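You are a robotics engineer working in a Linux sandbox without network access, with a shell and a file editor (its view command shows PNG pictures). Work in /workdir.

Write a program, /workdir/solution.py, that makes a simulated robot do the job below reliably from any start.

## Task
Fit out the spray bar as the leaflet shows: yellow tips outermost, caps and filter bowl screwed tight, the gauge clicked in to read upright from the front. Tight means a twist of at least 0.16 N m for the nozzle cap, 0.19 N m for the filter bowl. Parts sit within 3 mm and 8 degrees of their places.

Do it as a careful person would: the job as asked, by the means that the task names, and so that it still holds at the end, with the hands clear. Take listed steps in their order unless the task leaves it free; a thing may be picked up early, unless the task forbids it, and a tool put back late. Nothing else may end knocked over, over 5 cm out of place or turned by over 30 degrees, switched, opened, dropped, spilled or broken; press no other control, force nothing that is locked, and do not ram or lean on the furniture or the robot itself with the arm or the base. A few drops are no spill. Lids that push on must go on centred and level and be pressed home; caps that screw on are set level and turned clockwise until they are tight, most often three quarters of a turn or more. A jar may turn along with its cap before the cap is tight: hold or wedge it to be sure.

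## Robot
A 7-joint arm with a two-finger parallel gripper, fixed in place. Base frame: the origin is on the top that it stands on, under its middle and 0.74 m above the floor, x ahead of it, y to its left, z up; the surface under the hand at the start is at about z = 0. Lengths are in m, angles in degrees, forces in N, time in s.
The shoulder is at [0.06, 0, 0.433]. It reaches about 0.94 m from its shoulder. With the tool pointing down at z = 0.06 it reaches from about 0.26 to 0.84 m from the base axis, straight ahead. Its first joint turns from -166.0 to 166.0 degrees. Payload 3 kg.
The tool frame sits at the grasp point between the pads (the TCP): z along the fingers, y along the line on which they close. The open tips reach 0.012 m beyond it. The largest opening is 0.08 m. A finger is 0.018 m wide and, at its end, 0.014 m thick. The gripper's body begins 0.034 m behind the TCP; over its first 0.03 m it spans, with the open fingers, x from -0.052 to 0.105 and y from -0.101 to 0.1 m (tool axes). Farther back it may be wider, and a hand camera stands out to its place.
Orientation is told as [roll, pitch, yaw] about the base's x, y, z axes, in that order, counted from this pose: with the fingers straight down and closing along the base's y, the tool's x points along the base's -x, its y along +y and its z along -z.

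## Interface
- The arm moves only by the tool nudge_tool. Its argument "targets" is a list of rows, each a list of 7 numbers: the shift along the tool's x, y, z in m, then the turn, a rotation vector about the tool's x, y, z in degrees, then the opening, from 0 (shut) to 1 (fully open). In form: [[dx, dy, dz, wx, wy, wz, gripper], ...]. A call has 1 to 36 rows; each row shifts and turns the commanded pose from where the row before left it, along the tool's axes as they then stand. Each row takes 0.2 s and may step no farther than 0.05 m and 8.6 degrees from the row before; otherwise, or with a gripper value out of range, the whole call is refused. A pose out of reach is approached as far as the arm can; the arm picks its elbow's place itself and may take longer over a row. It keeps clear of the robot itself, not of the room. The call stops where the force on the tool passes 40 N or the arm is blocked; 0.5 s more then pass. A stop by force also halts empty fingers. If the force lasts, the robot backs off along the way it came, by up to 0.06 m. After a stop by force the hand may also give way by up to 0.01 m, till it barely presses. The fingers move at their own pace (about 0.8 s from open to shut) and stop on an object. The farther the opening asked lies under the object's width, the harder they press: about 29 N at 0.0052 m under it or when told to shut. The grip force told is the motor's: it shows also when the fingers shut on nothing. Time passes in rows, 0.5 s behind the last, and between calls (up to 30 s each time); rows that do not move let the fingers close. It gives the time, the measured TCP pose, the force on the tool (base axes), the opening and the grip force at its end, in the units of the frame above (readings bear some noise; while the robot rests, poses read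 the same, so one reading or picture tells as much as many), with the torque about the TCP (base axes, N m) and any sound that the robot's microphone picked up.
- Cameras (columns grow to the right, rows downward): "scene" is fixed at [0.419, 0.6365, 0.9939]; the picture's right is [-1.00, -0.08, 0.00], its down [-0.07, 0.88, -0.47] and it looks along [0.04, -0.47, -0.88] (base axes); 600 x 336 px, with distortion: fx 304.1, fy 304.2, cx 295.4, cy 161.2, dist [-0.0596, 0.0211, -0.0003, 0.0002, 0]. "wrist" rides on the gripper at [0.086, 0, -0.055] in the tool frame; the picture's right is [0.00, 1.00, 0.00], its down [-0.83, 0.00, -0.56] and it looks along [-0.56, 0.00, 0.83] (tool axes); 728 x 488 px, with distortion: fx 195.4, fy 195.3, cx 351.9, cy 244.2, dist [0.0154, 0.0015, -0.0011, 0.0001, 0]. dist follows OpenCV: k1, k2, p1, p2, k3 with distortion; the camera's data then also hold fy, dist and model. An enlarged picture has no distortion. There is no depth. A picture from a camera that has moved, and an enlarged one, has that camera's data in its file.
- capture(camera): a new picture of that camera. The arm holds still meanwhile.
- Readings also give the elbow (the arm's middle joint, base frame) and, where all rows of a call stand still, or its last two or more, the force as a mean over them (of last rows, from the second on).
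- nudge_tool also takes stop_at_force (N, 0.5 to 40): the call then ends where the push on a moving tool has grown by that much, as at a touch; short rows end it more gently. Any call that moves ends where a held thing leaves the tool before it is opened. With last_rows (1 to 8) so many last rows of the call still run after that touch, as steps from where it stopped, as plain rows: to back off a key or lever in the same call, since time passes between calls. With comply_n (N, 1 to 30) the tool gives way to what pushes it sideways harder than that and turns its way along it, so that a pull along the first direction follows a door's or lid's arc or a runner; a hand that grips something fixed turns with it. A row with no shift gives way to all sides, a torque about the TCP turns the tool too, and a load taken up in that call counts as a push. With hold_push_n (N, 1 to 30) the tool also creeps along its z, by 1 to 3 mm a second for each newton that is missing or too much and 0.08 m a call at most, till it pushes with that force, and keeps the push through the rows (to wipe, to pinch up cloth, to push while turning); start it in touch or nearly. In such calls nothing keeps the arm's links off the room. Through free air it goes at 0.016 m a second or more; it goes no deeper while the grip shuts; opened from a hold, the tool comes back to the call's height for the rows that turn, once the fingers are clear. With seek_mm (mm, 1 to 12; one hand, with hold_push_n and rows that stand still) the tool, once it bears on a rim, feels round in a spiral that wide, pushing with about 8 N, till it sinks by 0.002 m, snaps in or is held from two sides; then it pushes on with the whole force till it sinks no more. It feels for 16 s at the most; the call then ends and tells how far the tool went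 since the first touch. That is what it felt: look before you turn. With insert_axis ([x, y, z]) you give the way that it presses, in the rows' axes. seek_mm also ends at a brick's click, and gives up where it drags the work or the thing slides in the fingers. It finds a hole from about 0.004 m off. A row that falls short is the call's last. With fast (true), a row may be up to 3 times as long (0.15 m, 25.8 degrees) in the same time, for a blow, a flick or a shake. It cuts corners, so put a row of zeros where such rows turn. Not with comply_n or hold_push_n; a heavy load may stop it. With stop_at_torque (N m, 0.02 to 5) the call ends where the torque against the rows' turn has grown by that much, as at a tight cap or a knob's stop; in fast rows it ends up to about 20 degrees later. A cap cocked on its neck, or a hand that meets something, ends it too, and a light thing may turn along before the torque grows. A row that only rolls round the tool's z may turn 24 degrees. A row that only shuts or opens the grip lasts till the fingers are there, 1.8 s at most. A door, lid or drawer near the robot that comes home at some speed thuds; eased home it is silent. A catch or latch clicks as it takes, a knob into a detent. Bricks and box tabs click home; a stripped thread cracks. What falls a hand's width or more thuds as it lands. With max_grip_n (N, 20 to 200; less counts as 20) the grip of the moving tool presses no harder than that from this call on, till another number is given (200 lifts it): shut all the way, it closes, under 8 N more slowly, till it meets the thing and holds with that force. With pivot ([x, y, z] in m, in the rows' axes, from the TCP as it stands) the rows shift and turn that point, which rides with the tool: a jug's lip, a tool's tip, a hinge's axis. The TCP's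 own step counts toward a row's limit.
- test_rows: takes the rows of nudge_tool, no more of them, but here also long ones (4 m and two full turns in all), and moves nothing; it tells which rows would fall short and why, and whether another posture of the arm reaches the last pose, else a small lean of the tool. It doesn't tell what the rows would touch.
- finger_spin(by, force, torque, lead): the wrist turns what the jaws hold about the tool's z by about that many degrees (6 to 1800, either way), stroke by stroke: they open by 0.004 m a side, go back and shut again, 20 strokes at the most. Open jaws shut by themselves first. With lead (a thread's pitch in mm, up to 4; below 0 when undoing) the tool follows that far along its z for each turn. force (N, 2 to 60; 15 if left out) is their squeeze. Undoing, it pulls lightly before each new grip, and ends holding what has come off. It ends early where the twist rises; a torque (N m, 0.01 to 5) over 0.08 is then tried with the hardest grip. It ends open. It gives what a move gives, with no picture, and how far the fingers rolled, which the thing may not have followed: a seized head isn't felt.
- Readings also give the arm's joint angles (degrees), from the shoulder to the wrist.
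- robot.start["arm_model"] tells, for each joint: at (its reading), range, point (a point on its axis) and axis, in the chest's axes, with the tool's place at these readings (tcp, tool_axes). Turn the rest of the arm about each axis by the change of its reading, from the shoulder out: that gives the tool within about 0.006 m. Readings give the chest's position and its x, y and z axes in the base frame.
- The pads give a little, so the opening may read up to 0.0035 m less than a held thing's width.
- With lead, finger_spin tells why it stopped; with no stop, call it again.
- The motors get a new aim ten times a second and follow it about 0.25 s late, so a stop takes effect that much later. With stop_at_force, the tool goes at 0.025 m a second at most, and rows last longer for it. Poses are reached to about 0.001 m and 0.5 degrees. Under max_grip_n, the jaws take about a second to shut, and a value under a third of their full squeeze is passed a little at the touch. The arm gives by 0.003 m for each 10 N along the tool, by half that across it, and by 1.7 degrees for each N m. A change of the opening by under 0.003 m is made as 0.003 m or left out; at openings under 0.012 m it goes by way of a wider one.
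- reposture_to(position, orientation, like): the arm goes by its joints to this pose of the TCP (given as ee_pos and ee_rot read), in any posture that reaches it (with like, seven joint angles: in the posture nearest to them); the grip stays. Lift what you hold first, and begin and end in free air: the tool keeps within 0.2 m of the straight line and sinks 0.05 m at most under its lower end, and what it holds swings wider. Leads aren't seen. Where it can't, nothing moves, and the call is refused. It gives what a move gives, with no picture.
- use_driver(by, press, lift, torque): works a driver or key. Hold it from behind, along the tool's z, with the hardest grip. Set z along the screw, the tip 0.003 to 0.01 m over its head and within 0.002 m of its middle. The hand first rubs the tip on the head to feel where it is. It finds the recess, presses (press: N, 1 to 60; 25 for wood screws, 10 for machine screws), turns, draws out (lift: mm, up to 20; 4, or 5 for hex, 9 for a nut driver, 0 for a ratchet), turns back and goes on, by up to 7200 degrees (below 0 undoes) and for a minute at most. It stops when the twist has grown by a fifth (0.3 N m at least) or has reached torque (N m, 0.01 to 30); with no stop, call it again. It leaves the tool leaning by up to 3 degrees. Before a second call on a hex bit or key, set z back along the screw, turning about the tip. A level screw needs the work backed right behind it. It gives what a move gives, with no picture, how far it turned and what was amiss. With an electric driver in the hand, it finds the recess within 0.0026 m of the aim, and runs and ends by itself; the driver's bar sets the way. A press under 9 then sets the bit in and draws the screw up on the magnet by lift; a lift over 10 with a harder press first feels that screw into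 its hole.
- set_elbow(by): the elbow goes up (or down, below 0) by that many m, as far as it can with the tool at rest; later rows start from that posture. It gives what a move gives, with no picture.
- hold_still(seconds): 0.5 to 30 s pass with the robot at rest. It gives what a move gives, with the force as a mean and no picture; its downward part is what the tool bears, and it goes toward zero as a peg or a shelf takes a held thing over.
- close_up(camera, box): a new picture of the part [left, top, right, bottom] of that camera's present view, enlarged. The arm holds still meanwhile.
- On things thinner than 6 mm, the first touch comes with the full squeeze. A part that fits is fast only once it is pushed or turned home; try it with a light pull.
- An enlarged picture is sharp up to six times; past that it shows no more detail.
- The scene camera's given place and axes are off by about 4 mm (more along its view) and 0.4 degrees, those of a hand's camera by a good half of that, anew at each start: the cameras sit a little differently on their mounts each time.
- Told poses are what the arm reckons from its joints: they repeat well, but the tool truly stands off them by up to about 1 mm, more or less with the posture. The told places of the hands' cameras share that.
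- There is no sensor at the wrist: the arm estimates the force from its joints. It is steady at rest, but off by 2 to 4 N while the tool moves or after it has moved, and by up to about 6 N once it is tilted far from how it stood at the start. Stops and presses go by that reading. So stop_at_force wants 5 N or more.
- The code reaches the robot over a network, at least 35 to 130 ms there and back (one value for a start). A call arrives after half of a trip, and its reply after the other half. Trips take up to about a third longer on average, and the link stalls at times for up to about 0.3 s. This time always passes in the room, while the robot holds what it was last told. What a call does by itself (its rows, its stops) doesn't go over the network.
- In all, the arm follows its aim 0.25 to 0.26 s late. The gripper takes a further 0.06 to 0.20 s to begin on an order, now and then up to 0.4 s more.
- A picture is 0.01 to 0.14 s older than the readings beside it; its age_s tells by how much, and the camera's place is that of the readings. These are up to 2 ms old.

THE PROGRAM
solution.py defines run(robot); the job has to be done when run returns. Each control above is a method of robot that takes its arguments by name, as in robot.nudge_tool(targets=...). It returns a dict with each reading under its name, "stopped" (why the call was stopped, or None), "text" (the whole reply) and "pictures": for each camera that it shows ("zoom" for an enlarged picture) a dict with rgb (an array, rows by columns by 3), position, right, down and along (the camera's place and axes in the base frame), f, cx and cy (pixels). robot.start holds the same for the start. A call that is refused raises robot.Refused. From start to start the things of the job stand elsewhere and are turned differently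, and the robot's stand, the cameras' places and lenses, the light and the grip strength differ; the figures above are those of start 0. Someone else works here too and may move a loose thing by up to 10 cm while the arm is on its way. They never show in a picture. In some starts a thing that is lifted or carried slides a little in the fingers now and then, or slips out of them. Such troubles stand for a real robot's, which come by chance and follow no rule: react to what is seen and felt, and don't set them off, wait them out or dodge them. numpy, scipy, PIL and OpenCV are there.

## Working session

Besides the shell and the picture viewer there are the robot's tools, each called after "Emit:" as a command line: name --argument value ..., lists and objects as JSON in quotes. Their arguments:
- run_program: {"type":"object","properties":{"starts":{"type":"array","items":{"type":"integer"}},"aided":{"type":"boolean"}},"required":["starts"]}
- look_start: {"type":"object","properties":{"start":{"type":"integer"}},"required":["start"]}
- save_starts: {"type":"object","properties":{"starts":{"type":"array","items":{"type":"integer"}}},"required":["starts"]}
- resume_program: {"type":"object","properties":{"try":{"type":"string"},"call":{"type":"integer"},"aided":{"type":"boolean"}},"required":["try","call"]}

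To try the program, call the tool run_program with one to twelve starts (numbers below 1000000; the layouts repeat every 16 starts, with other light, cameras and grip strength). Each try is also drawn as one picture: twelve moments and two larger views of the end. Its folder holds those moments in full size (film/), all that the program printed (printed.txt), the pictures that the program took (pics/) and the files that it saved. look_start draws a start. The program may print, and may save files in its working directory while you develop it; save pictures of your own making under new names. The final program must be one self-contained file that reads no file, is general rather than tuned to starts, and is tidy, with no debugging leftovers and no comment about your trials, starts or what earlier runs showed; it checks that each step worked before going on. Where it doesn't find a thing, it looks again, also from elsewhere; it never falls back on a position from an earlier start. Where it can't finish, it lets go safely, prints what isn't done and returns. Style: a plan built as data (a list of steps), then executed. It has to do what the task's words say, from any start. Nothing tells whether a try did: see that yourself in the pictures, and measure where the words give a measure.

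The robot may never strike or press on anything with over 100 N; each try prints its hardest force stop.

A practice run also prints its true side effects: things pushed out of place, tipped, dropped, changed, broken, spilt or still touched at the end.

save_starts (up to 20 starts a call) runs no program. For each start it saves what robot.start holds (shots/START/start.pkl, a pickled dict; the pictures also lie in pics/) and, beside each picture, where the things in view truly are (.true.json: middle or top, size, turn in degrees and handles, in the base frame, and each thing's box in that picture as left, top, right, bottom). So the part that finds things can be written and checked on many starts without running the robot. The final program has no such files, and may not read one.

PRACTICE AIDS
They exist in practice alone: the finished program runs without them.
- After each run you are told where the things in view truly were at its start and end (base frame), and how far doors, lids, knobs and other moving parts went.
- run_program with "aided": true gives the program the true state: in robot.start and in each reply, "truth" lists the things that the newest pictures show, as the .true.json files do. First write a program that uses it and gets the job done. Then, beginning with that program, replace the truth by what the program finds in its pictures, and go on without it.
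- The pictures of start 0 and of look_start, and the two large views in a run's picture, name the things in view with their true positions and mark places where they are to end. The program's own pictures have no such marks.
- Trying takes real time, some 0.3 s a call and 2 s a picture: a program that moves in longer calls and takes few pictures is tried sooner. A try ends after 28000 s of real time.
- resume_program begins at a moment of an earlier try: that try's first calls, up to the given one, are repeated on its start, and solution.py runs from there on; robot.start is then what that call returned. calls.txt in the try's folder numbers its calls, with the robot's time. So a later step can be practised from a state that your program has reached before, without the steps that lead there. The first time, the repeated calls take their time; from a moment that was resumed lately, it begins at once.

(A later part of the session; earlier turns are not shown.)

```bash
cd /workdir && cat src/c_bench.py src/d_arm.py
```

```text
# ---------------------------------------------------------------- the parts and the bar

@dataclass(eq=False)
class Kind:
    """A kind of part. Heights are in m from its foot; entry and seat are heights of its foot above the bench."""
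    name: str
    count: int
    shape: Shape            # as seen loose or in the hand
    colour: str             # the mask that shows it
    mark: float             # the height of what that mask shows
    width: float            # where it is gripped
    grip: float             # the height for the middle of the pads
    lowest: float           # the pads stay above this height
    entry: float            # where it begins to overlap what it goes onto
    seat: float             # where it belongs
    guide: tuple            # the shape of what it goes onto, and the height of that
    fitted: Shape = None    # as seen on the bar, if that differs
    tilts: tuple = (0,)     # how far its axis rises when it lies on its side
    squeeze: float = 0.     # the opening that holds it
    torque: float = 0.      # the twist to screw it on with
    push: float = 7.        # the force to seat it with
    slack: float = 0.       # how far it may tilt when it is let go on the bench

    def __post_init__(self):
        self.fitted = self.fitted or self.shape


STRAINER_HEAD = [(10.5, 24, 1), (10.5, 32, 1), (5.2, 32, 1), (5.2, 41, 1), (3.9, 43, 1), (0, 43, 1)]
TIP_OUTLINE = [(0, 0, 0), (10.5, 0, 1), (10.5, 3.1, 1), (9.7, 4, 1), (7.8, 4, 1), (7.8, 17.6, 1), (4.9, 22, 1), (2.5, 22, 1),
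               (0, 22, 0)]
SEAL_OUTLINE = [(0, 0, 0), (9.9, 0, 1), (10.5, 0.6, 1), (10.5, 3.4, 1), (9.9, 4, 1)]
ELEMENT_HEAD = [(13, 42, 0), (13, 54.5, 1), (11.6, 56, 1), (0, 56, 1)]
PORT_BORE, NECK_BORE, COUPLER_BORE = (disc(7.05), 0.0735), (disc(13.6), 0.0590), (disc(5.3), 0.0650)
BARE_STRAINER = Shape('red', [(0, 24, 0), *STRAINER_HEAD])
SEALED_STRAINER = Shape('red', [(0, 24, 0), *STRAINER_HEAD[:2], (10.5, 35.4, 0), (9.9, 36, 0), (5.2, 36, 0), *STRAINER_HEAD[3:]])
COVERED_STRAINER = Shape('red', [(0, 24, 0), *STRAINER_HEAD[:2], (10.5, 40, 0), (0, 40, 0)])
STANDING_ELEMENT = Shape('green', [(0, 20, 0), (13, 20, 0), *ELEMENT_HEAD], 0.08)

STRAINER = Kind('strainer', 4, Shape('red', [(0, 0, 0), (5.5, 0, 1), (6.5, 1.5, 1), (6.5, 6.2, 1), (6.5, 20, 0), (6.5, 24, 1),
                                             *STRAINER_HEAD]),
                'red', mark=0.031, width=0.021, grip=0.0335, lowest=0.025, entry=0.074, seat=0.050, guide=PORT_BORE,
                fitted=BARE_STRAINER, tilts=(10,))
SEAL = Kind('seal', 4, Shape('dark', [*SEAL_OUTLINE, (0, 4, 1)], 0.25),
            'black', mark=0.003, width=0.021, grip=0.005, lowest=-0.002, entry=0.093, seat=0.082, guide=(BARE_STRAINER, 0.050),
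            fitted=Shape('dark', [*SEAL_OUTLINE, (5.2, 4, 1), (5.2, 9, 0), (3.9, 11, 0), (0, 11, 0)]), tilts=(), squeeze=0.0195)
YELLOW_TIP, BLUE_TIP = (
    Kind(f'{colour} tip', 2, Shape(colour, TIP_OUTLINE, flanks=False), colour, mark=0.010, width=0.0156, grip=0.014,
         lowest=0.0054, entry=0.093, seat=0.086, guide=(SEALED_STRAINER, 0.050), tilts=(-10,), slack=22)
    for colour in ('yellow', 'blue'))
CAP = Kind('cap', 4, Shape('dark', [(0, 0, 0), (16.4, 0, 1), (17.05, 2, 1), (17.05, 24.3, 1), (16.6, 25, 1), (16.6, 27, 1),
                                    (15.8, 28, 1), (0, 28, 1)]),
           'black', mark=0.020, width=0.034, grip=0.017, lowest=0.005, entry=0.108, seat=0.0655, guide=(COVERED_STRAINER, 0.050),
           torque=0.28, slack=22)
ELEMENT = Kind('filter element', 1, Shape('green', [(0, 0, 0), (11.6, 0, 1), (13, 1.5, 1), (13, 14, 1), *ELEMENT_HEAD], 0.08),
               'green', mark=0.050, width=0.026, grip=0.046, lowest=0.036, entry=0.060, seat=0.044, guide=NECK_BORE,
               fitted=STANDING_ELEMENT)
BOWL = Kind('filter bowl', 1, Shape('pale', [(0, 0, 0), (23.4, 0, 1), (23.4, 17.2, 1), (21.3, 17.2, 1), (21.2, 55.6, 1),
                                             (17.2, 60, 1), (13.9, 61, 1), (0, 61, 1)], 0.06),
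            'pale', mark=0.025, width=0.0425, grip=0.040, lowest=0.025, entry=0.100, seat=0.047, guide=(STANDING_ELEMENT, 0.044),
            tilts=(-3,), torque=0.32, slack=10)
GAUGE = Kind('gauge', 1, Dial('dark', [(0, 0, 0), (5, 0, 0), (5, 26, 0), (25, 26, 0), (25, 48, 0), (0, 48, 0)]),
             'pale', mark=0.048, width=0.050, grip=0.039, lowest=0.028, entry=0.066, seat=0.048, guide=COUPLER_BORE,
             tilts=(), push=26.)
KINDS = (STRAINER, SEAL, YELLOW_TIP, BLUE_TIP, CAP, ELEMENT, GAUGE, BOWL)

# The bar's frame: from the filter neck along the bar, and away from its label. Sockets: place, radius, top, bore.
SOCKETS = {'neck': (0., 0.018, 0.060, NECK_BORE), 'coupler': (0.337, 0.011, 0.066, COUPLER_BORE),
           **{f'port {k + 1}': (0.0745 + 0.065 * k, 0.015, 0.074, PORT_BORE) for k in range(4)}}
PEG_HEIGHT, GAUGE_STAND_HEIGHT = 0.015, 0.007


def patch(xs, ys, height=0.):
    return lattice(xs, ys, [height])


def rim(length, width):
    """Points round a rectangle on the bench."""
    return np.vstack([patch(np.linspace(-0.45, 0.45, 12) * length, [-width / 2, width / 2]),
                      patch([-length / 2, length / 2], np.linspace(-0.4, 0.4, 5) * width)])


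# What the fixed things look like from above: points of one height each, their mask, and how much they count.
BAR_LOOK = [(patch(np.linspace(-0.015, 0.32, 14), [-0.01, 0.01], 0.045), 'grey', 1.),
            (rim(0.416, 0.072) + (0.164, 0, 0), 'other', 1.),
            (rim(0.448, 0.104) + (0.164, 0, 0), 'bench', 1.),
            (patch([0.33, 0.337, 0.344], [-0.007, 0, 0.007], 0.06), 'yellow', 0.5)]
TRAY_LOOK = [(rim(0.19, 0.093), 'pale', 1.), (rim(0.218, 0.121), 'bench', 1.)]
LEAFLET_LOOK = [(patch(np.linspace(-0.205, 0.205, 24), [0.005, 0.03]), 'other', 1.),
                (patch(np.linspace(-0.2, 0.2, 24), [-0.005, -0.02]), 'bench', 1.),
                (patch([-0.23, -0.215, 0.215, 0.23], [0.005, 0.015]), 'bench', 0.3)]


class Overview:
    """The masks of several views, laid out on level planes."""
    CELL, CORNER, CELLS = 0.004, np.array([-0.6, -1.1]), np.array([450, 550])

    def __init__(self, views, tint):
        self.views, self.masks, self.planes = views, [sort_pixels(view, tint) for view in views], {}
        self.places = lattice(*map(np.arange, self.CELLS)) * self.CELL + self.CORNER

    def plane(self, colour, height):
        """Bench is what any view shows as bench; another colour has to show in all views."""
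        if (colour, height) not in self.planes:
            points = np.c_[self.places, np.full(len(self.places), height)]
            seen, shown = np.zeros((2, len(points)))
            for view, masks in zip(self.views, self.masks):
                pixels = view.project(points)
                free = ~view.cover([box.grown(0.002) for box in view.blockers + ROBOT_BODY[:2]])
                visible = ndimage.map_coordinates(free, pixels.T[::-1], order=0) & (view.camera.inner(points)[:, 2] > 0.05)
                seen += visible
                shown += visible * sample(np.float32(masks[colour]), pixels)
            plane = np.minimum(shown, 1) if colour == 'bench' else shown / np.maximum(seen, 1)
            self.planes[colour, height] = np.float32(plane).reshape(self.CELLS)
        return self.planes[colour, height]

    def scores(self, look, places, heading):
        total = 0.
        for points, colour, weight in look:
            cells = (places[:, None] + (points @ turn(UP * heading).T)[:, :2] - self.CORNER) / self.CELL
            total += weight * cv2.remap(self.plane(colour, points[0, 2]), np.float32(cells[..., ::-1]), None,
                                        cv2.INTER_LINEAR).mean(1)
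        return total / sum(weight for _, _, weight in look)

    def match(self, look, places, headings):
        """The frame on the bench where a look fits best, and how well."""
        for _ in range(2):
            scores = np.array([self.scores(look, places, heading) for heading in headings])
            row, column = np.unravel_index(scores.argmax(), scores.shape)
            place, heading = places[column], headings[row]
            places, headings = place + lattice(*[np.arange(-12, 13, 2) * MM] * 2), heading + np.arange(-3, 3.1, 0.5)
        return Frame.on_bench(*place, heading), scores.max()

    def where(self, colour, height, stride=2):
        """The places that show a colour."""
        shown = self.plane(colour, height)[::stride, ::stride] > 0.6
        return self.places.reshape(*self.CELLS, 2)[::stride, ::stride][shown]

    def bench_top(self):
        """The bench's top as a flat box."""
        green = cv2.morphologyEx(np.uint8(self.plane('bench', 0.) > 0.6), cv2.MORPH_OPEN, np.ones((5, 5)))
        labels, _ = ndimage.label(cv2.dilate(green, np.ones((7, 7))))
        largest = (labels == np.bincount(labels[labels > 0]).argmax()) & (green > 0)
        middle, size, heading = cv2.minAreaRect(np.float32(self.places[largest.ravel()]))
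        return Box(Frame.on_bench(*middle, heading), np.r_[size, 0] / -2 - UP * 0.1, np.r_[size, 0] / 2)


# ---------------------------------------------------------------- what stands where

@dataclass(eq=False)
class Thing:
    kind: Kind
    pose: Pose
    socket: str = None

    @property
    def solid(self):
        return Cylinder(self.pose, self.kind.shape.radius, self.kind.shape.height)


class Bench:
    """The fixed things, the loose parts and the parts on the bar."""

    def __init__(self, views):
        self.tint = bench_tint(views)
        overview = Overview(views, self.tint)
        self.top = overview.bench_top()
        places = overview.where('grey', 0.045)
        places = places[self.holds(places)]
        if not len(places):
            raise Trouble('the spray bar was not found')
        self.bar, bar_score = overview.match(BAR_LOOK, places, np.arange(0, 360, 3))
        heading = bearing(self.bar.axes[:, 0])
        around = self.bar.outer(patch(np.arange(-0.45, 0.65, 0.008), np.arange(-0.3, 0.3, 0.008)))[:, :2]
        tray, tray_score = overview.match(TRAY_LOOK, around, heading + np.arange(-90, 90, 6))
        behind = self.bar.outer(patch(np.arange(-0.3, 0.6, 0.008), np.arange(0.06, 0.33, 0.008)))[:, :2]
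        leaflet, leaflet_score = overview.match(LEAFLET_LOOK, behind, heading + np.arange(-30, 31, 3))
        if min(bar_score, tray_score, leaflet_score) < 0.7:
            raise Trouble('the spray bar, the tray or the leaflet was not found')
        self.tray = Box(tray, (-0.102, -0.053, 0), (0.102, 0.053, 0.005))
        self.leaflet = [Box(leaflet @ Frame(np.zeros(3), turn([-30, 0, 0])), (-0.215, -0.003, 0), (0.215, 0.045, 0.31)),
                        Box(leaflet, (-0.215, 0.07, 0), (0.215, 0.2, 0.12))]
        self.loose, self.fitted, self.stands = [], [], []

    def holds(self, places, margin=0.):
        """Which places lie on the bench's top."""
        return (np.abs(self.top.frame.inner(np.c_[places, 0 * places[:, 0]]))[:, :2] < self.top.high[:2] - margin).all(1)

    def socket(self, name, height=0.):
        return Pose(self.bar.outer([SOCKETS[name][0], 0, height]), UP)

    def bar_solids(self):
        return [Box(self.bar, (-0.051, -0.043, 0), (0.379, 0.043, 0.005)),
                Box(self.bar, (-0.05, -0.022, 0), (0.357, 0.021, 0.046))] + \
               [Cylinder(self.socket(name), radius, top) for name, (_, radius, top, _) in SOCKETS.items()]

    def walls(self):
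        """Walls are taken to stand at every edge of the bench but the robot's."""
        robot = self.top.frame.inner(np.zeros(3))
        sides = sorted(np.vstack([np.eye(3)[:2], -np.eye(3)[:2]]), key=lambda side: np.abs(side) @ self.top.high - side @ robot)
        return [Box(self.top.frame.shifted(self.top.frame.axes @ side * (np.abs(side) @ self.top.high + 2)), [-2] * 3, [2] * 3)
                for side in sides[1:]]

    def obstacles(self, but=None):
        """Everything that stands on or round the bench, but what shares the axis of a given pose."""
        solids = [*self.bar_solids(), *self.stands, *(thing.solid for thing in self.loose + self.fitted)]
        if but is not None:
            solids = [solid for solid in solids
                      if isinstance(solid, Box) or np.linalg.norm((solid.pose.foot - but.foot)[:2]) > 0.005]
        return [*solids, *self.leaflet, self.tray, *self.walls(), *ROBOT_BODY]

    def align_bar(self, sightings):
        """Lays the bar's frame through the sockets that were seen, given as (name, place)."""
        along = np.array([SOCKETS[name][0] for name, _ in sightings])
        if len(along) < 3 or np.ptp(along) < 0.12:
            raise Trouble('the sockets of the spray bar were not found')
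        places = np.array([place[:2] for _, place in sightings])
        heading = bearing((along - along.mean()) @ places)
        self.bar = Frame.on_bench(*np.median(places - along[:, None] * level(heading)[:2], 0), heading)

    def resting_poses(self, kind, point):
        """The ways a part may rest with its mark over a point: first upright, then upside down and on its side."""
        shape, floor = kind.shape, 0.
        if kind is SEAL and self.tray.distance(point * (1, 1, 0)) < 0.003:
            floor = PEG_HEIGHT
        elif kind is GAUGE:
            floor = GAUGE_STAND_HEIGHT
        axes = [UP] + [-UP] * bool(kind.tilts)
        axes += [level(heading) * np.cos(np.radians(tilt)) + UP * np.sin(np.radians(tilt))
                 for tilt in kind.tilts for heading in range(0, 360, 15)]
        poses = []
        for axis in axes:
            sink = (shape.z * axis[2] - shape.r * np.hypot(*axis[:2])).min()
            poses.append(Pose(np.r_[(point - axis * kind.mark)[:2], floor - sink], axis))
        return poses

    def identify(self, kind, view, pixel, span):
        """The best pose of a part whose mark lies at a pixel, and its quality."""
        shape, found = kind.shape, []
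        for pose in self.resting_poses(kind, view.point_at(pixel, kind.mark + PEG_HEIGHT * (kind is SEAL))):
            mark = pose.at(kind.mark)
            pose, score = shape.search(Pose(pose.foot + view.point_at(pixel, mark[2]) - mark, pose.axis), view, span)
            found.append((score, pose))
            if len(found) == 1:
                best = shape.fit(pose, view, (0.004, 0.004, 0.002))
                if best[1] > 0.85:
                    return best
        for _, pose in sorted(found[1:], key=lambda entry: -entry[0])[:3]:
            pose, quality = shape.fit(pose, view, (0.004, 0.004, 0.001), (3, 3, 10) if abs(pose.axis[2]) < 0.9 else (0, 0, 0))
            if quality > best[1] + 0.08:
                best = pose, quality - 0.08
        return best

    def missing(self, kind):
        return kind.count - sum(thing.kind is kind for thing in self.loose + self.fitted)

    def notice(self, view, zoom):
        """Brings the list of loose parts up to date with a whole picture; zoom gives enlarged views of it."""
        masks = sort_pixels(view, self.tint)
        screens = view.cover([box.grown(0.003) for box in (*view.blockers, *ROBOT_BODY[:2], *self.leaflet)])
        bar = self.bar_solids()
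        for kind in KINDS:
            neutral = kind.colour in ('black', 'pale')
            hidden = screens | view.cover(bar[:1] * neutral + [bar[1].grown(0.002)] + bar[2:], -0.005 if neutral else kind.mark)
            hidden |= view.cover([self.tray.grown(0.008)] * (kind.colour == 'pale'))
            mask = ndimage.binary_fill_holes(masks[kind.colour]) & ~hidden
            doubtful = [thing for thing in self.loose if thing.kind is kind and self.looks_amiss(thing, view, hidden)]
            self.loose = [thing for thing in self.loose if thing not in doubtful]
            self.find_new(kind, view, zoom, mask)
            for thing in doubtful:
                spot = view.cover([thing.solid])
                if self.missing(kind) and self.is_vacant(thing.pose.at(kind.mark)) and (spot & mask).sum() > 0.1 * spot.sum():
                    self.loose.append(thing)

    def looks_amiss(self, thing, view, hidden):
        """Whether a part's place is in plain view, but the part doesn't show there."""
        shape, spot = thing.kind.shape, view.cover([thing.solid])
        others = view.cover([other.solid for other in self.loose + self.fitted if other is not thing])
        if not view.shows(thing.solid.skin(1)).all() or (spot & (hidden | others)).sum() > 0.2 * spot.sum() \
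                or np.linalg.norm(thing.pose.foot - view.camera.origin) > 0.4:
            return False
        return shape.likeness(shape.search(thing.pose, view, 0.006)[0], view) < 0.55

    def is_vacant(self, point):
        return all(np.linalg.norm(point - thing.pose.at(thing.kind.mark)) > 0.014 for thing in self.loose)

    def find_new(self, kind, view, zoom, mask):
        """Looks closely at the blobs of a mask that no known part accounts for."""
        size = min(kind.shape.radius, 0.015)
        for _ in range(12):
            if not self.missing(kind):
                return
            known = [Cylinder(Pose(thing.pose.at(-0.004), thing.pose.axis), thing.kind.shape.radius + 0.004, thing.kind.shape.height + 0.008)
                     for thing in self.loose + self.fitted if thing.kind.colour == kind.colour or kind.colour in ('black', 'pale')]
            mask = mask & ~view.cover(known + self.stands)
            depth = ndimage.gaussian_filter(ndimage.distance_transform_edt(mask), 1)
            peaks = np.argwhere((depth == ndimage.maximum_filter(depth, 7)) & (depth > 0.9))[:, ::-1]
            points = np.array([view.point_at(peak, kind.mark) for peak in peaks]).reshape(-1, 3)
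            sizes = (depth[peaks[:, 1], peaks[:, 0]] + 0.7) / np.array([view.pixels_per_metre(point) for point in points])
            likely = np.flatnonzero(self.holds(points[:, :2], 0.008) & (sizes > 0.45 * size) & (sizes < 2.2 * kind.shape.radius))
            if not len(likely):
                return
            index = likely[sizes[likely].argmax()]
            close = zoom(points[index], 0.06 + 1.5 * kind.shape.height)
            close.blockers += [STAND, *self.leaflet, self.bar_solids()[1]]
            pose, quality = self.identify(kind, close, close.project(points[index]), 0.014)
            if quality > 0.55 and self.is_vacant(pose.at(kind.mark)):
                self.loose.append(Thing(kind, pose))
                if kind is GAUGE and not self.stands:
                    self.stands.append(Cylinder(Pose(pose.foot * (1, 1, 0), UP), 0.034, 0.005))
                    self.stands.append(Cylinder(Pose(pose.foot * (1, 1, 0), UP), 0.011, 0.028))
            spot = view.cover([Cylinder(Pose(points[index] - UP * size, UP), 1.3 * size, 2 * size)])
            mask = mask & ~spot

# ---------------------------------------------------------------- the arm

class Kinematics:
    """The arm's model, for many postures at once."""

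    def __init__(self, start):
        model = start['arm_model']
        chest = Frame(np.array(start['chest position']), np.array(start['chest axes']).T)
        self.rest = np.array(model['at'])
        self.low, self.high = np.array(model['range']).T
        self.points, self.hinges = chest.outer(model['point']), unit(np.array(model['axis']) @ chest.axes.T)
        self.tool = chest @ Frame(np.array(model['tcp']), Rotation.from_matrix(np.array(model['tool_axes']).T).as_matrix())
        self.shoulder = self.points[1]

    def forward(self, postures):
        """TCP, tool axes, and a point and the axis of each joint."""
        rotation, shift = np.tile(np.eye(3), (len(postures), 1, 1)), np.zeros((len(postures), 3))
        points, hinges = [], []
        for point, hinge, angle in zip(self.points, self.hinges, (postures - self.rest).T):
            points.append(rotation @ point + shift)
            hinges.append(rotation @ hinge)
            rotation = rotation @ turn(angle[:, None] * hinge)
            shift = points[-1] - rotation @ point
        return rotation @ self.tool.origin + shift, rotation @ self.tool.axes, np.stack(points, 1), np.stack(hinges, 1)

    def inverse(self, origins, axes, postures, margin=3.):
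        """Postures near the given ones that reach the poses, and which of them do."""
        for _ in range(30):
            tcp, now, points, hinges = self.forward(postures)
            twist = Rotation.from_matrix(axes @ now.transpose(0, 2, 1)).as_rotvec()
            error = np.hstack([origins - tcp, 0.3 * twist])
            slopes = np.concatenate([np.cross(hinges, tcp[:, None] - points), 0.3 * hinges], 2)
            for _ in range(2):
                normal = slopes.transpose(0, 2, 1) @ slopes + 2e-4 * np.eye(6)
                step = np.degrees(slopes @ np.linalg.solve(normal, error[..., None]))[..., 0]
                stuck = ((postures <= self.low + margin) & (step < 0)) | ((postures >= self.high - margin) & (step > 0))
                slopes = slopes * ~stuck[..., None]
            step *= np.minimum(1, 20 / (np.abs(step).max(1, keepdims=True) + 1e-9))
            postures = np.clip(postures + step, self.low + margin, self.high - margin)
        return postures, np.linalg.norm(error, axis=1) < 3e-4

    def seeds(self, origins, axes):
        """First guesses for each pose: the plain posture, and the wrist swung to either side."""
        azimuth = bearing(origins - self.shoulder)
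        heading = bearing(axes[:, :, 1]) - 90
        guesses = []
        for swing in ((0, 0, 0, 0), (-28, 9, -95, 77), (28, -9, 95, -77), (25, -39, -55, 45), (-25, 39, 55, -45)):
            roll = (azimuth - heading + swing[3] + 225) % 360 - 225
            guesses.append(np.stack([azimuth + swing[0], 30 + 0 * roll, swing[1] + 0 * roll, 135 + 0 * roll,
                                     swing[2] + 0 * roll, 15 + 0 * roll, roll], 1))
        return np.clip(np.stack(guesses, 1), self.low, self.high)

    def link_clearance(self, postures, obstacles):
        """How far the links from the elbow to the flange stay from the obstacles."""
        tcp, axes, points, _ = self.forward(postures)
        elbow, wrist, pointing = points[:, 3], points[:, 4], axes[:, :, 2]
        balls = [(elbow + (wrist - elbow) * share, radius)
                 for share, radius in ((0, 0.09), (0.25, 0.08), (0.5, 0.08), (0.75, 0.085), (1, 0.075))]
        balls += [(tcp - pointing * back, radius) for back, radius in ((0.13, 0.047), (0.17, 0.05), (0.21, 0.055), (0.25, 0.05))]
        centres = np.stack([centre for centre, _ in balls], 1)
        return (clearance(centres, obstacles) - [radius for _, radius in balls]).min(1)


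class Arm:
    """Moves the tool and takes pictures. The rows of a move add up on the commanded pose, which aim follows."""

    def __init__(self, robot):
        self.robot, self.model, self.heard = robot, Kinematics(robot.start), ''
        self.read(robot.start)
        self.aim, self.opening = self.tool, min(self.gap, 0.08)
        self.lens = robot.start['pictures']['wrist']
        self.told_mount = self.mount = self.tool.inverse() @ self.told_camera(self.lens)

    def read(self, reply):
        self.reply = reply
        axes = Rotation.from_euler('xyz', reply['ee_rot'], degrees=True).as_matrix() @ TOOL_DOWN
        self.tool = Frame(np.array(reply['ee_pos']), axes)
        self.posture, self.gap = np.array(reply['joint angles']), reply['finger_gap']
        self.heard += str(reply.get('heard') or '')
        return reply['stopped']

    def call(self, control, **arguments):
        """Runs a control that leaves the tool wherever it ends."""
        stopped = self.read(getattr(self.robot, control)(**arguments))
        self.aim = self.tool
        return stopped

    def move(self, goal, step=0.03, opening=None, rest=0, **options):
        """Moves the tool along a straight line. Gives the reason if it was stopped."""
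        if opening is not None:
            self.opening = opening
        shift = goal.origin - self.aim.origin
        twist = Rotation.from_matrix(self.aim.axes.T @ goal.axes).as_rotvec(degrees=True)
        count = int(max(1, np.ceil(np.linalg.norm(shift) / step), np.ceil(np.linalg.norm(twist) / 6)))
        grip = float(np.clip(self.opening / 0.08, 0, 1))
        rows = [[*(shift / count @ self.aim.axes @ turn(twist * k / count)).tolist(), *(twist / count).tolist(), grip]
                for k in range(count)] + [[0.] * 6 + [grip]] * rest
        for first in range(0, len(rows), 36):
            stopped = self.read(self.robot.nudge_tool(targets=rows[first:first + 36], **options))
            if stopped:
                self.aim = self.tool
                return stopped
        strayed = np.linalg.norm(self.tool.origin - goal.origin) > 1.3 * MM
        self.aim = self.tool if strayed else goal
        return None

    def reach(self, goal, step=0.03):
        """A move through free air that has to arrive."""
        for _ in range(3):
            stopped = self.move(goal, step)
            if stopped:
                raise Trouble(f'the arm was stopped ({stopped})')
            if self.aim is goal:
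                return
        if np.linalg.norm(self.tool.origin - goal.origin) > 3 * MM:
            raise Trouble('the arm fell short')

    def set_opening(self, opening, **options):
        self.move(self.aim, opening=opening, **options)

    def swing(self, goal, posture):
        """Goes to a pose by the joints."""
        angles = Rotation.from_matrix(goal.axes @ TOOL_DOWN).as_euler('xyz', degrees=True)
        try:
            stopped = self.call('reposture_to', position=goal.origin.tolist(), orientation=angles.tolist(),
                                like=posture.tolist())
        except self.robot.Refused as refusal:
            raise Trouble(f'the arm refused a move ({refusal})') from None
        if stopped or np.linalg.norm(self.tool.origin - goal.origin) > 5 * MM:
            raise Trouble(f'the arm did not arrive ({stopped})')
        self.aim = goal

    @staticmethod
    def told_camera(picture):
        axes = np.stack([picture['right'], picture['down'], picture['along']], 1)
        return Frame(np.array(picture['position']), Rotation.from_matrix(axes).as_matrix())

    def picture(self, point=None, width=None):
        """The wrist camera's whole picture, or one enlarged to show that width around a point."""
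        self.read(self.robot.hold_still(seconds=0.5))
        if point is None:
            return self.robot.capture(camera='wrist')['pictures']['wrist']
        whole = View(self.lens, self.tool @ self.mount)
        zoom = np.clip(whole.size[1] / (width * whole.pixels_per_metre(point)), 1.2, 6)
        half = whole.size / zoom / 2
        middle = np.clip(whole.project(point), half, whole.size - half)
        box = [int(edge) for edge in (*(middle - half), *(middle + half))]
        return self.robot.close_up(camera='wrist', box=box)['pictures']['zoom']

    def blockers(self, tool):
        return [Box(tool @ box.frame, box.low, box.high) for box in finger_boxes(self.gap) + HAND_BODY[:1]]

    def look(self, point=None, width=None):
        picture = self.picture(point, width)
        tool = self.told_camera(picture) @ self.told_mount.inverse()
        view = View(picture, tool @ self.mount, self.blockers(tool))
        view.tool = tool
        return view

    def calibrate(self, pictures, views):
        """Finds the camera's true place from pictures of the open fingers, and corrects the views taken so far."""
        mount, quality = fit_mount(pictures, self.told_mount)
        if quality < 0.5:
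            raise Trouble('the fingers were not seen clearly')
        self.mount = mount
        for view in views:
            view.camera = view.tool @ mount
```

```bash
cd /workdir && cat src/e_plan.py
```

```text
# ---------------------------------------------------------------- planning

HEADINGS, LEANS = np.arange(0, 360, 10), np.arange(-90, 71, 10)
TRAVEL_LAYER = Box(BASE, (-2, -2, -1), (2, 2, 0.048))


def hand_points(gap, pitch):
    """Points on the hand's body and on its fingers, in the tool frame."""
    return (np.vstack([box.skin(pitch) for box in HAND_BODY]),
            np.vstack([box.skin(pitch / 2) for box in finger_boxes(gap)]))


def room(origins, axes, points, obstacles):
    """For each pose of the tool: how far the points that ride with it stay from the obstacles."""
    nearest, span = np.full(len(origins), 0.05), np.linalg.norm(points, axis=1).max()
    placed = points @ axes.transpose(0, 2, 1) + origins[:, None]
    for obstacle in obstacles:
        near = (obstacle.distance(origins) < span + nearest) & (nearest > 0)
        if near.any():
            nearest[near] = np.minimum(nearest[near], obstacle.distance(placed[near]).min(1))
    return nearest


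def pad_reach(direction):
    """How far a pad reaches from its middle along a direction of the tool frame."""
    return 0.009 * np.abs(direction[..., 0]) + 0.0086 * np.abs(direction[..., 2])


def grasp_frame(kind, pose, axes):
    """The tool's frame for holding a part with given tool axes, with the pads clear of the bench."""
    middle = pose.at(max(kind.grip, kind.lowest + pad_reach(pose.axis @ axes)))
    middle[2] = max(middle[2], 0.0012 + pad_reach(axes[2]))
    return Frame(middle - axes @ PAD_MIDDLE, axes)


def upright_lean(held):
    """The tool's lean at which a held part stands upright."""
    return np.degrees(np.arctan2(-held.axis[0], -held.axis[2]))


def upright_axes(held, heading):
    """Tool axes near a heading with which a held part stands upright."""
    axes = tool_axes(heading, upright_lean(held))
    return turn(np.degrees(np.cross(axes @ held.axis, UP))) @ axes


@dataclass
class Way:
    """How the hand gets to a goal: it hovers in a posture, goes straight to a point over the goal, then down."""
    goal: Frame
    lift: np.ndarray
    hover: np.ndarray
    posture: np.ndarray
    cost: float
    index: int

    @property
    def heading(self):
        return bearing(self.goal.axes[:, 1]) - 90


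class Planner:
    def __init__(self, arm, bench):
        self.arm, self.bench, self.model = arm, bench, arm.model

    def clearances(self, origins, axes, lifts, hovers, gap, obstacles, load=None):
        """The least room that the hand, and its load above the goal, have along each way."""
        body, fingers = hand_points(gap, 0.014)
        least = np.full(len(origins), 0.05)
        for shift, loaded in ((0 * lifts, False), (lifts, False), *((lifts + (hovers - lifts) * k / 4, True) for k in range(1, 5))):
            free = least > 0
            if free.any():
                at, turned = (origins + shift)[free], axes[free]
                riders = np.vstack([fingers, load]) if loaded and load is not None else fingers
                least[free] = np.minimum(least[free], np.minimum(room(at, turned, body, [self.bench.top] + obstacles),
                                                                 room(at, turned, riders, obstacles)))
        return least

    def posture_costs(self, postures):
        margin = np.minimum(postures - self.model.low, self.model.high - postures)
        stretched = np.maximum(62 - postures[:, 3], 0)
        return (np.maximum(14 - margin, 0) ** 2).sum(1) / 100 + (stretched / 14) ** 2 + np.abs(postures[:, [2, 4]]).sum(1) / 200

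    def ways(self, goals, lift, rise, gap, obstacles, load=None, peek=0.):
        """The free ways to the goals, best first. The hand hovers by rise over a goal and by peek beyond it,
        or back along the fingers, and comes down the last stretch by lift."""
        options = []
        for index, goal in enumerate(goals):
            back = -goal.axes[:, 2]
            options.append((index, UP * rise + np.cross(goal.axes[:, 1], UP) * peek))
            if 0.4 < back[2] < 0.99 and not peek:
                options.append((index, UP * lift + back * (rise - lift) / back[2]))
        indices, hovers = (np.array(column) for column in zip(*options))
        origins, axes = np.array([goal.origin for goal in goals])[indices], np.array([goal.axes for goal in goals])[indices]
        lifts = UP * lift + 0 * hovers
        spare = self.clearances(origins, axes, lifts, hovers, gap, obstacles, load)
        rows = np.flatnonzero(spare > 0.0015)
        if not len(rows):
            return []
        seeds = self.model.seeds(origins[rows], axes[rows])
        rows, postures = np.repeat(rows, seeds.shape[1]), seeds.reshape(-1, 7)
        costs = np.zeros(len(rows))
        for shift in (0 * hovers, hovers):
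            postures, reached = self.model.inverse((origins + shift)[rows], axes[rows], postures)
            links = self.model.link_clearance(postures, [self.bench.top] + obstacles)
            keep = reached & (links > 0.003) & (postures[:, 3] > 36)
            costs = np.maximum(costs, self.posture_costs(postures) + np.maximum(1 - links / 0.03, 0))
            rows, postures, costs = rows[keep], postures[keep], costs[keep]
            if not len(rows):
                return []
        aside = np.abs((bearing(axes[rows, :, 1]) - bearing(origins[rows] - self.model.shoulder) + 90) % 360 - 180)
        costs += 3 * np.maximum(1 - spare[rows] / 0.012, 0) ** 2 + aside / 500 + np.hypot(*hovers[rows, :2].T)
        found = {}
        for k in np.argsort(costs):
            row = rows[k]
            found.setdefault(indices[row], Way(goals[indices[row]], lifts[row], hovers[row], postures[k], costs[k], indices[row]))
        return list(found.values())

    def grasps(self, thing):
        """The ways to take hold of a loose part."""
        kind, pose = thing.kind, thing.pose
        if abs(pose.axis[2]) > 0.97:
            turns = lattice(HEADINGS, np.arange(-60, 41, 10))
        else:
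            turns = lattice(bearing(pose.axis) + np.array([0, 180]), np.arange(-60, 41, 4))
        goals = [grasp_frame(kind, pose, tool_axes(*angles)) for angles in turns]
        body, _ = hand_points(0, 0.014)
        goals = [goal for goal in goals if thing.solid.distance(goal.outer(body)).min() > 0.003]
        top = thing.solid.skin(1)[:, 2].max()
        rise = max(0.084, top + 0.035) - np.median([goal.origin[2] for goal in goals])
        rise = max(rise, 0.072 - min(pose.foot[2], 0.015))
        lift = 0.024 if kind is GAUGE else 0.01 if kind is SEAL else 0.004
        return self.ways(goals, lift, rise, opening_for(kind), self.bench.obstacles(pose))

    def placings(self, kind, socket, goals, load=None, peek=0.):
        """The ways to bring a part to its socket with the tool at one of the goals."""
        way_in = kind.entry - kind.seat
        return self.ways(goals, way_in + 0.004, way_in + 0.016, opening_for(kind),
                         self.bench.obstacles(self.bench.socket(socket)), load, peek)

    def free_spots(self, kind, near):
        """Places on the bench where a part can stand and be taken from straight above, the handiest first."""
        spots = patch(np.arange(-0.3, 0.8, 0.02), np.arange(-0.7, 0.7, 0.02))
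        reach = np.linalg.norm((spots - self.model.shoulder)[:, :2], axis=1)
        spots = spots[self.bench.holds(spots[:, :2], 0.08) & (reach > 0.31) & (reach < 0.66)]
        obstacles = self.bench.obstacles()
        low = clearance(spots + UP * 0.01, obstacles) - kind.shape.radius
        high = clearance(spots + UP * 0.09, [*self.bench.leaflet, *self.bench.walls(), *ROBOT_BODY])
        costs = np.linalg.norm(spots - near, axis=1) + 8 * np.maximum(0.08 - low, 0) + 4 * np.maximum(0.16 - high, 0)
        chosen = []
        for spot in spots[np.argsort(costs)][np.sort(costs) < 1.2]:
            if len(chosen) < 8 and all(np.linalg.norm(spot - other) > 0.06 for other in chosen):
                chosen.append(spot)
        return chosen

    def route(self, posture, load=None):
        """Postures that lead from the arm's to the given one on free straight lines of the joints."""
        points = np.vstack([*hand_points(self.arm.gap, 0.03), *([] if load is None else [load])])
        obstacles = self.bench.obstacles()

        def spare(postures):
            tcp, axes, _, _ = self.model.forward(postures)
            return tcp, np.minimum(room(tcp, axes, points, obstacles + [TRAVEL_LAYER]),
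                                   self.model.link_clearance(postures, obstacles + [self.bench.top]))

        ends = np.array([self.arm.posture, posture])
        end_points, end_room = spare(ends)

        def is_free(postures):
            tcp, free = spare(postures)
            needed = (end_room - 0.003 + 0.15 * np.linalg.norm(tcp[:, None] - end_points, axis=2)).min(1)
            return free > np.minimum(needed, 0.02)

        nodes = self.waypoints(ends)
        nodes = np.vstack([ends, nodes[is_free(nodes)]])
        steps = np.abs(nodes[:, None] - nodes) * (1, 1.5, 1, 1.5, 0.5, 0.5, 0.2)
        lengths, checked = np.linalg.norm(steps, axis=2) + 15, set()
        while True:
            total, before = dijkstra(lengths, indices=1, return_predecessors=True)
            if np.isinf(total[0]):
                raise Trouble('the arm has no free route')
            path = [0]
            while path[-1] != 1:
                path.append(before[path[-1]])
            for a, b in set(zip(path, path[1:])) - checked:
                count = int(np.abs(nodes[a] - nodes[b]).max() / 2) + 3
                if not is_free(np.linspace(nodes[a], nodes[b], count)).all():
                    lengths[a, b] = lengths[b, a] = np.inf
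                    break
                checked.add((a, b))
            else:
                return nodes[path[1:]]

    def waypoints(self, ends):
        """Postures above two given ones and between them."""
        tcp, axes, _, _ = self.model.forward(ends)
        raised = [self.model.inverse(tcp + UP * rise, axes, ends) for rise in (0.025, 0.06, 0.12, 0.2)]
        high = self.model.seeds(tcp, axes)[:, 0] * (1, 0, 0, 0, 0, 0, 1) + (0, -12, 0, 132, 0, 56, 0)
        blends = [np.linspace(*(ends + (high - ends) * share), 4) for share in (0.06, 0.12, 0.2, 0.35, 0.6, 1)]
        return np.vstack([postures[reached] for postures, reached in raised] + blends)


def opening_for(kind):
    return 2 * kind.shape.radius + 0.011
```

```bash
cd /workdir && cat src/f_work.py
```

```text
# ---------------------------------------------------------------- the work

PLAN = [
    (STRAINER, 'port 1'), (SEAL, 'port 1'), (YELLOW_TIP, 'port 1'), (CAP, 'port 1'),
    (STRAINER, 'port 2'), (STRAINER, 'port 3'), (STRAINER, 'port 4'),
    (SEAL, 'port 2'), (SEAL, 'port 3'), (SEAL, 'port 4'),
    (BLUE_TIP, 'port 2'), (BLUE_TIP, 'port 3'), (YELLOW_TIP, 'port 4'),
    (CAP, 'port 2'), (CAP, 'port 3'), (CAP, 'port 4'),
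    (ELEMENT, 'neck'), (BOWL, 'neck'), (GAUGE, 'coupler'),
]
ARM_GIVE = 0.0003     # m for each N along the tool
NEEDLE_AT_REST = 220  # its bearing in the bar's frame when the dial reads upright from the front


@dataclass
class Load:
    """The part in the hand, with its pose in the tool frame."""
    kind: Kind
    held: Pose
    needle: np.ndarray = None

    @property
    def points(self):
        return Thing(self.kind, self.held).solid.skin(0.01)


class Fitter:
    def __init__(self, robot):
        self.arm = Arm(robot)
        self.bench = self.planner = self.load = None
        self.failed = []

    # ---- moving and looking

    def travel(self, goal, posture):
        route = self.planner.route(posture, self.load.points if self.load else None)
        tcp, axes, _, _ = self.arm.model.forward(route)
        for frame, via in zip([*map(Frame, tcp[:-1], axes[:-1]), goal], route):
            self.arm.swing(frame, via)
            self.check_grip()

    def lookout(self, azimuth, reach, height):
        """A frame of the tool that looks down on the bench, with its posture (None if out of reach)."""
        model = self.arm.model
        frame = Frame(model.shoulder * (1, 1, 0) + level(azimuth) * reach + UP * height, tool_axes(azimuth, -15))
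        origins, axes = frame.origin[None], frame.axes[None]
        postures, reached = model.inverse(origins, axes, model.seeds(origins, axes)[:, 0])
        return frame, postures[0] if reached[0] else None

    def survey(self):
        """Calibrates the camera on the fingers, finds the fixed things, then the sockets and the parts."""
        arm = self.arm
        arm.set_opening(0.08)
        views, fingers = [], []
        for azimuths in ((-60, 0, 60), (30, -30, -90, 90)):
            for azimuth in azimuths:
                arm.swing(*self.lookout(azimuth, 0.36, 0.36))
                fingers.append(arm.picture(arm.tool.origin, 0.085))
                views.append(arm.look())
            try:
                arm.calibrate(fingers, views)
                self.bench = Bench(views)
                break
            except Trouble as trouble:
                last = trouble
        else:
            raise last
        self.planner = Planner(arm, self.bench)
        sightings = []
        for along in sorted((-0.15, 0.17, 0.5), key=lambda u: -bearing(self.bench.bar.outer([u, 0, 0]))):
            self.look_at(self.bench.bar.outer([along, 0, 0]))
            sightings += self.sight_sockets()
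        self.bench.align_bar(sightings)

    def sight_sockets(self):
        """The places of the nearby sockets."""
        whole, sightings = View(self.arm.lens, self.arm.tool @ self.arm.mount, self.arm.blockers(self.arm.tool)), []
        for name, (_, _, _, (shape, height)) in SOCKETS.items():
            pose = self.bench.socket(name, height)
            if whole.shows(pose.foot[None], 0.008)[0] and angle_between(whole.camera.origin - pose.foot, UP) < 36:
                view = self.arm.look(pose.foot, 0.05)
                pose, quality = shape.fit(shape.search(pose, view, 0.012)[0], view, (0.003, 0.003, 0.001))
                if quality > 0.7:
                    sightings.append((name, pose.foot))
        return sightings

    def look_at(self, point, height=0.3):
        """Goes to where the camera overlooks a point and notes the parts that it sees."""
        offset = (point - self.arm.model.shoulder) * (1, 1, 0)
        body, fingers = hand_points(0.08, 0.03)
        for back in (0., 0.08, 0.16, 0.24):
            frame, posture = self.lookout(bearing(offset), np.clip(np.linalg.norm(offset) - back, 0.36, 0.66 - back), height)
            if posture is not None and clearance(frame.outer(np.vstack([body, fingers])), self.bench.obstacles()).min() > 0.025:
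                self.travel(frame, posture)
                self.arm.set_opening(0.08)
                self.bench.notice(self.arm.look(), self.arm.look)
                return

    def search(self, kind):
        """Looks all over the bench, from near to far, until a part of that kind turns up."""
        top = self.bench.top
        points = top.frame.outer(patch(*(np.linspace(0.13 - half, half - 0.13, int(half / 0.11)) for half in top.high[:2])))
        for point in sorted(points, key=lambda point: np.linalg.norm(point - self.arm.tool.origin)):
            if any(thing.kind is kind for thing in self.bench.loose):
                return
            self.look_at(point, 0.24)
        if not any(thing.kind is kind for thing in self.bench.loose):
            raise Trouble(f'no {kind.name} was found')

    def measure(self, shape, pose, span, turn_doubt=(0, 0, 0)):
        """A close look at something that should have about that pose. Gives its pose, the likeness and the view."""
        view = self.arm.look(pose.at(shape.height / 2), max(shape.height, 2 * shape.radius) + 0.02 + 2 * span)
        pose, _ = shape.fit(shape.search(pose, view, span)[0], view, (0.003, 0.003, 0.0015), turn_doubt)
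        return pose, shape.likeness(pose, view), view

    # ---- the part in the hand

    def check_grip(self):
        if self.load and self.arm.gap < self.load.kind.width - (0.0011 if self.load.kind.squeeze else 0.004):
            name, self.load = self.load.kind.name, None
            raise Trouble(f'the {name} slipped out of the fingers')

    def measure_load(self):
        """Finds out how the part sits in the fingers now."""
        load, shape = self.load, self.load.kind.shape
        view = self.arm.look(load.held.outer(self.arm.tool).at(shape.height / 2), max(shape.height, 2 * shape.radius) + 0.035)
        self.check_grip()
        axes, expected = view.tool.axes, load.held.outer(view.tool)
        pose, quality = shape.fit(expected, view, (0.0002, 0.0002, 0.0002), (0.3, 0.5, 0.3), axes)
        if shape.likeness(pose, view) < 0.6 or np.linalg.norm(pose.foot - expected.foot) > 0.0006:
            pivot = view.tool.outer(PAD_MIDDLE)
            turned = [Pose(pivot + rotation @ (expected.foot - pivot), rotation @ expected.axis)
                      for rotation in turn(np.arange(-40, 41, 5)[:, None] * axes[:, 1])]
            start, _ = max((shape.search(pose, view, 0.01, axes.T[[0, 2]]) for pose in turned), key=lambda found: found[1])
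            pose, _ = max((pose, quality + 0.05), shape.fit(start, view, (0.002, 0.0003, 0.002), (0.4, 6, 0.4), axes, expected),
                          key=lambda found: found[1])
            if shape.likeness(pose, view) < 0.4:
                raise Trouble(f'the {load.kind.name} was not seen in the fingers')
            load.held = pose.inner(view.tool)
        if load.kind is GAUGE:
            load.needle = shape.needle(pose, view) @ axes

    # ---- taking a part

    def choose(self, kind, socket):
        """The best part of a kind and the way to take it."""
        seat = self.bench.socket(socket, kind.seat)
        turns = lattice(HEADINGS, [0] if kind.torque else LEANS)
        onward = np.full(len(turns), np.inf)
        for way in self.planner.placings(kind, socket, [grasp_frame(kind, seat, tool_axes(*angles)) for angles in turns]):
            onward[way.index] = way.cost
        best = np.inf, None, None
        for thing in sorted((thing for thing in self.bench.loose if thing.kind is kind),
                            key=lambda thing: np.linalg.norm(thing.pose.foot - seat.foot)):
            for way in self.planner.grasps(thing):
                lean = upright_lean(thing.pose.inner(way.goal))
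                fitting = np.abs(turns[:, 1] - lean) < (2 if kind.torque else 5.5)
                if kind is GAUGE:
                    fitting &= np.abs((turns[:, 0] - way.heading + 180) % 360 - 180) < 6
                direct = onward[fitting].min(initial=np.inf) + (lean / 30) ** 2
                by_bench = 5 + (max(lean - 22 - kind.slack, -50 - kind.slack - lean, 0) / 6) + (lean / 60) ** 2
                tried = sum(np.linalg.norm(frame.origin - way.goal.origin) < 0.015
                            and angle_between(frame.axes[:, 0], way.goal.axes[:, 0]) < 15 for frame in self.failed)
                best = min(best, (way.cost + min(direct, by_bench) + 3 * tried, thing, way), key=lambda option: option[0])
            if best[0] < 1.5:
                break
        if best[1] is None:
            raise Trouble(f'the hand has no way to the {kind.name}')
        return best[1:]

    def take(self, thing, way):
        arm, kind = self.arm, thing.kind
        self.failed.append(way.goal)
        arm.set_opening(opening_for(kind))
        self.travel(way.goal.shifted(way.hover), way.posture)
        self.bench.notice(arm.look(), arm.look)
        goal = self.aim_at(thing, way, 0.008)
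        if self.planner.clearances(*(np.array([value]) for value in (goal.origin, goal.axes, way.lift, way.hover)),
                                   arm.opening, self.bench.obstacles(thing.pose))[0] < 0.001:
            self.failed.pop()
            raise Trouble(f'the way to the {kind.name} is not free')
        try:
            arm.reach(goal.shifted(way.hover))
            if arm.move(goal.shifted(way.lift), 0.01, stop_at_force=10) or arm.move(goal, 0.004, stop_at_force=10):
                raise Trouble(f'the hand met something on its way to the {kind.name}')
            goal = self.aim_at(thing, way, 0.003)
            if np.linalg.norm(goal.origin - arm.tool.origin) > 0.0012:
                arm.move(goal, 0.004, stop_at_force=10)
            held = thing.pose.inner(arm.tool)
            arm.set_opening(kind.squeeze)
            if not -0.0035 < arm.gap - kind.width < 0.0025:
                raise Trouble(f'the fingers missed the {kind.name}')
        except Trouble:
            arm.set_opening(opening_for(kind))
            self.withdraw(way)
            raise
        self.bench.loose.remove(thing)
        self.load = Load(kind, Pose(held.foot * (1, 0, 1), unit(held.axis * (1, 0, 1))))
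        self.failed.pop()
        self.withdraw(way)
        self.check_grip()
        self.measure_load()

    def aim_at(self, thing, way, span):
        """Looks at a part again and gives the frame to grip it in."""
        if thing not in self.bench.loose:
            raise Trouble(f'the {thing.kind.name} is no longer where it was')
        pose, likeness, _ = self.measure(thing.kind.shape, thing.pose, span, (0, 0, 0) if abs(thing.pose.axis[2]) > 0.999 else (2, 2, 4))
        if likeness < 0.5:
            self.bench.loose.remove(thing)
            raise Trouble(f'the {thing.kind.name} is no longer where it was')
        thing.pose, axes = pose, way.goal.axes
        if abs(pose.axis[2]) < 0.97:
            axes = turn(UP * ((bearing(pose.axis) - way.heading + 90) % 180 - 90)) @ axes
        return grasp_frame(thing.kind, pose, axes)

    def withdraw(self, way):
        """Goes back up a way from wherever on it the hand is."""
        start = self.arm.aim
        above = start.origin[2] - way.goal.origin[2]
        if above < way.lift[2]:
            self.arm.reach(start.shifted(UP * (way.lift[2] - above)), 0.008)
        share = (way.hover[2] - max(above, way.lift[2])) / (way.hover[2] - way.lift[2])
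        self.arm.reach(self.arm.aim.shifted((way.hover - way.lift) * share), 0.02)

    # ---- putting it down on the bench

    def set_down(self):
        """Stands the part on a free spot, or lays it there if the hand cannot lean that far."""
        arm, load, kind = self.arm, self.load, self.load.kind
        lean = upright_lean(load.held)
        leans = [lean - np.sign(lean) * tilt for tilt in (0, kind.slack / 2, kind.slack, 90, 80, 100, 110)]
        for lean in [lean for lean in leans if -62 < lean < 40]:
            for spot in self.planner.free_spots(kind, arm.tool.origin):
                goals = [self.resting_frame(tool_axes(heading, lean), spot) for heading in HEADINGS]
                ways = self.planner.ways(goals, 0.006, 0.072, opening_for(kind), self.bench.obstacles(), load.points)
                if ways and ways[0].cost < 4:
                    return self.lower(ways[0], spot)
        raise Trouble(f'there is no room to put the {kind.name} down')

    def resting_frame(self, axes, spot):
        """The tool's frame with which the part in it just touches the bench at a spot."""
        shape, pose = self.load.kind.shape, self.load.held.outer(Frame(np.zeros(3), axes))
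        sink = pose.foot[2] + (shape.z * pose.axis[2] - shape.r * np.hypot(*pose.axis[:2])).min()
        lowest_pad = (axes @ PAD_MIDDLE)[2] - pad_reach(axes[2])
        return Frame(spot - np.r_[pose.at(shape.height / 2)[:2], min(sink, lowest_pad - 0.001)], axes)

    def lower(self, way, spot):
        arm = self.arm
        self.travel(way.goal.shifted(way.hover), way.posture)
        self.measure_load()
        goal = self.resting_frame(way.goal.axes, spot)
        if not arm.move(goal.shifted(way.lift), 0.01, stop_at_force=10):
            arm.move(goal.shifted(UP * -0.001), 0.002, stop_at_force=6)
        self.let_go()
        self.withdraw(way)
        self.bench.notice(arm.look(), arm.look)

    def let_go(self):
        self.arm.set_opening(opening_for(self.load.kind))
        self.load = None

    # ---- putting it on the bar

    def way_to_socket(self, socket):
        """The way to the socket for the part as it is held, or None."""
        load, kind = self.load, self.load.kind
        if kind.torque and abs(upright_lean(load.held)) > 3:
            return None
        seat = self.bench.socket(socket, kind.seat)
        goals = [self.seating_frame(heading, seat) for heading in (HEADINGS[:1] if kind is GAUGE else HEADINGS)]
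        ways = self.planner.placings(kind, socket, goals, load.points, self.peek(goals[0], socket)) \
            or self.planner.placings(kind, socket, goals, load.points)
        return ways[0] if ways else None

    def peek(self, goal, socket):
        """How far the part has to hover beyond its socket for the camera to see what it goes onto."""
        kind, (shape, height) = self.load.kind, self.load.kind.guide
        shown = shape.z[1:][shape.coloured]
        guide = Cylinder(self.bench.socket(socket, height + shown.min()), shape.radius, np.ptp(shown)).skin(1)
        for peek in np.arange(0, 0.05, 0.005):
            hover = goal.shifted(UP * (kind.entry - kind.seat + 0.016) + np.cross(goal.axes[:, 1], UP) * peek)
            rays = np.linspace(self.arm.mount.origin, hover.inner(guide), 40).reshape(-1, 3)
            if Thing(kind, self.load.held).solid.distance(rays).min() > 0:
                break
        return peek

    def seating_frame(self, heading, seat):
        """The tool's frame with which the part in it has the pose of the seat."""
        load = self.load
        axes = upright_axes(load.held, heading)
        if load.kind is GAUGE:
            axes = turn(UP * (bearing(self.bench.bar.axes[:, 0]) + NEEDLE_AT_REST - bearing(axes @ load.needle))) @ axes
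        return Frame(seat.foot - axes @ load.held.foot, axes)

    def find_seat(self, kind, socket):
        """Where the part's foot belongs, by a look at what it goes onto."""
        shape, height = kind.guide
        expected = self.bench.socket(socket, height)
        pose, likeness, _ = self.measure(shape, expected, 0.003)
        if likeness < 0.5 or np.linalg.norm(pose.foot - expected.foot) > 0.004:
            pose = expected
        return Pose(pose.foot + UP * (kind.seat - height), UP)

    def put(self, socket, way):
        arm, load, kind = self.arm, self.load, self.load.kind
        self.travel(way.goal.shifted(way.hover), way.posture)
        for _ in range(3):
            self.measure_load()
            seat = self.find_seat(kind, socket)
            goal = self.seating_frame(way.heading, seat)
            if angle_between(goal.axes[:, 2], way.goal.axes[:, 2]) > (3 if kind.torque else 6):
                raise Trouble(f'the {kind.name} has turned in the fingers')
            arm.reach(goal.shifted(way.lift), 0.008)
            arm.heard = ''
            if self.seat(goal):
                break
            self.check_grip()
            self.withdraw(way)
        else:
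            raise Trouble(f'the {kind.name} does not go into place')
        if kind.torque:
            self.screw(kind)
        self.let_go()
        self.withdraw(way)
        pose, likeness, view = self.measure(kind.fitted, seat, 0.003, (3, 3, 0))
        if likeness < 0.5 or angle_between(pose.axis, UP) > 8 or np.linalg.norm(pose.foot - seat.foot) > 0.005:
            raise Trouble(f'the {kind.name} is not in its place')
        self.bench.fitted.append(Thing(kind, self.bench.socket(socket, kind.seat), socket))

    def seat(self, goal):
        """Pushes the part down into its place, or onto its thread. Tells whether it got there."""
        arm, kind, held = self.arm, self.load.kind, self.load.held
        pads_below_foot = max(0., (held.foot - PAD_MIDDLE) @ held.axis + pad_reach(held.axis))
        deepest = goal.origin[2] - 0.001 - ARM_GIVE * kind.push
        for _ in range(4):
            before = arm.tool.origin[2]
            arm.move(Frame(np.r_[arm.aim.origin[:2], deepest], goal.axes), 0.003, stop_at_force=kind.push)
            if arm.tool.origin[2] - goal.origin[2] < pads_below_foot + (0.012 if kind.torque else 0.002):
                return True
            if before - arm.tool.origin[2] < 0.0005:
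                break
        return False

    def screw(self, kind):
        """Turns a part until the twist is reached twice over, the second time without its turning on."""
        for _ in range(6):
            stopped = self.arm.call('finger_spin', by=1440, force=15, torque=kind.torque, lead=3)
            if stopped and 'twist' in stopped and self.arm.reply['fingers rolled'] < 10:
                return True
        return False

    # ---- one step of the plan

    def fit(self, kind, socket):
        troubles = []
        while len(troubles) < 8:
            try:
                if not self.load:
                    self.search(kind)
                    self.take(*self.choose(kind, socket))
                way = self.way_to_socket(socket)
                if way:
                    return self.put(socket, way)
                self.set_down()
                troubles.append(Trouble(f'the {kind.name} could not be gripped the right way'))
            except Trouble as trouble:
                troubles.append(trouble)
                self.recover(trouble)
        raise troubles[-1]

    def recover(self, trouble):
        if not self.load:
            self.look_at(self.arm.tool.origin, 0.22)


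def run(robot):
    fitter, done = Fitter(robot), 0
    try:
        fitter.survey()
        for kind, socket in PLAN:
            fitter.fit(kind, socket)
            done += 1
    except Trouble as trouble:
        print(f'Stopped because {trouble}. Not done:', ', '.join(f'{kind.name} on {socket}' for kind, socket in PLAN[done:]))
```

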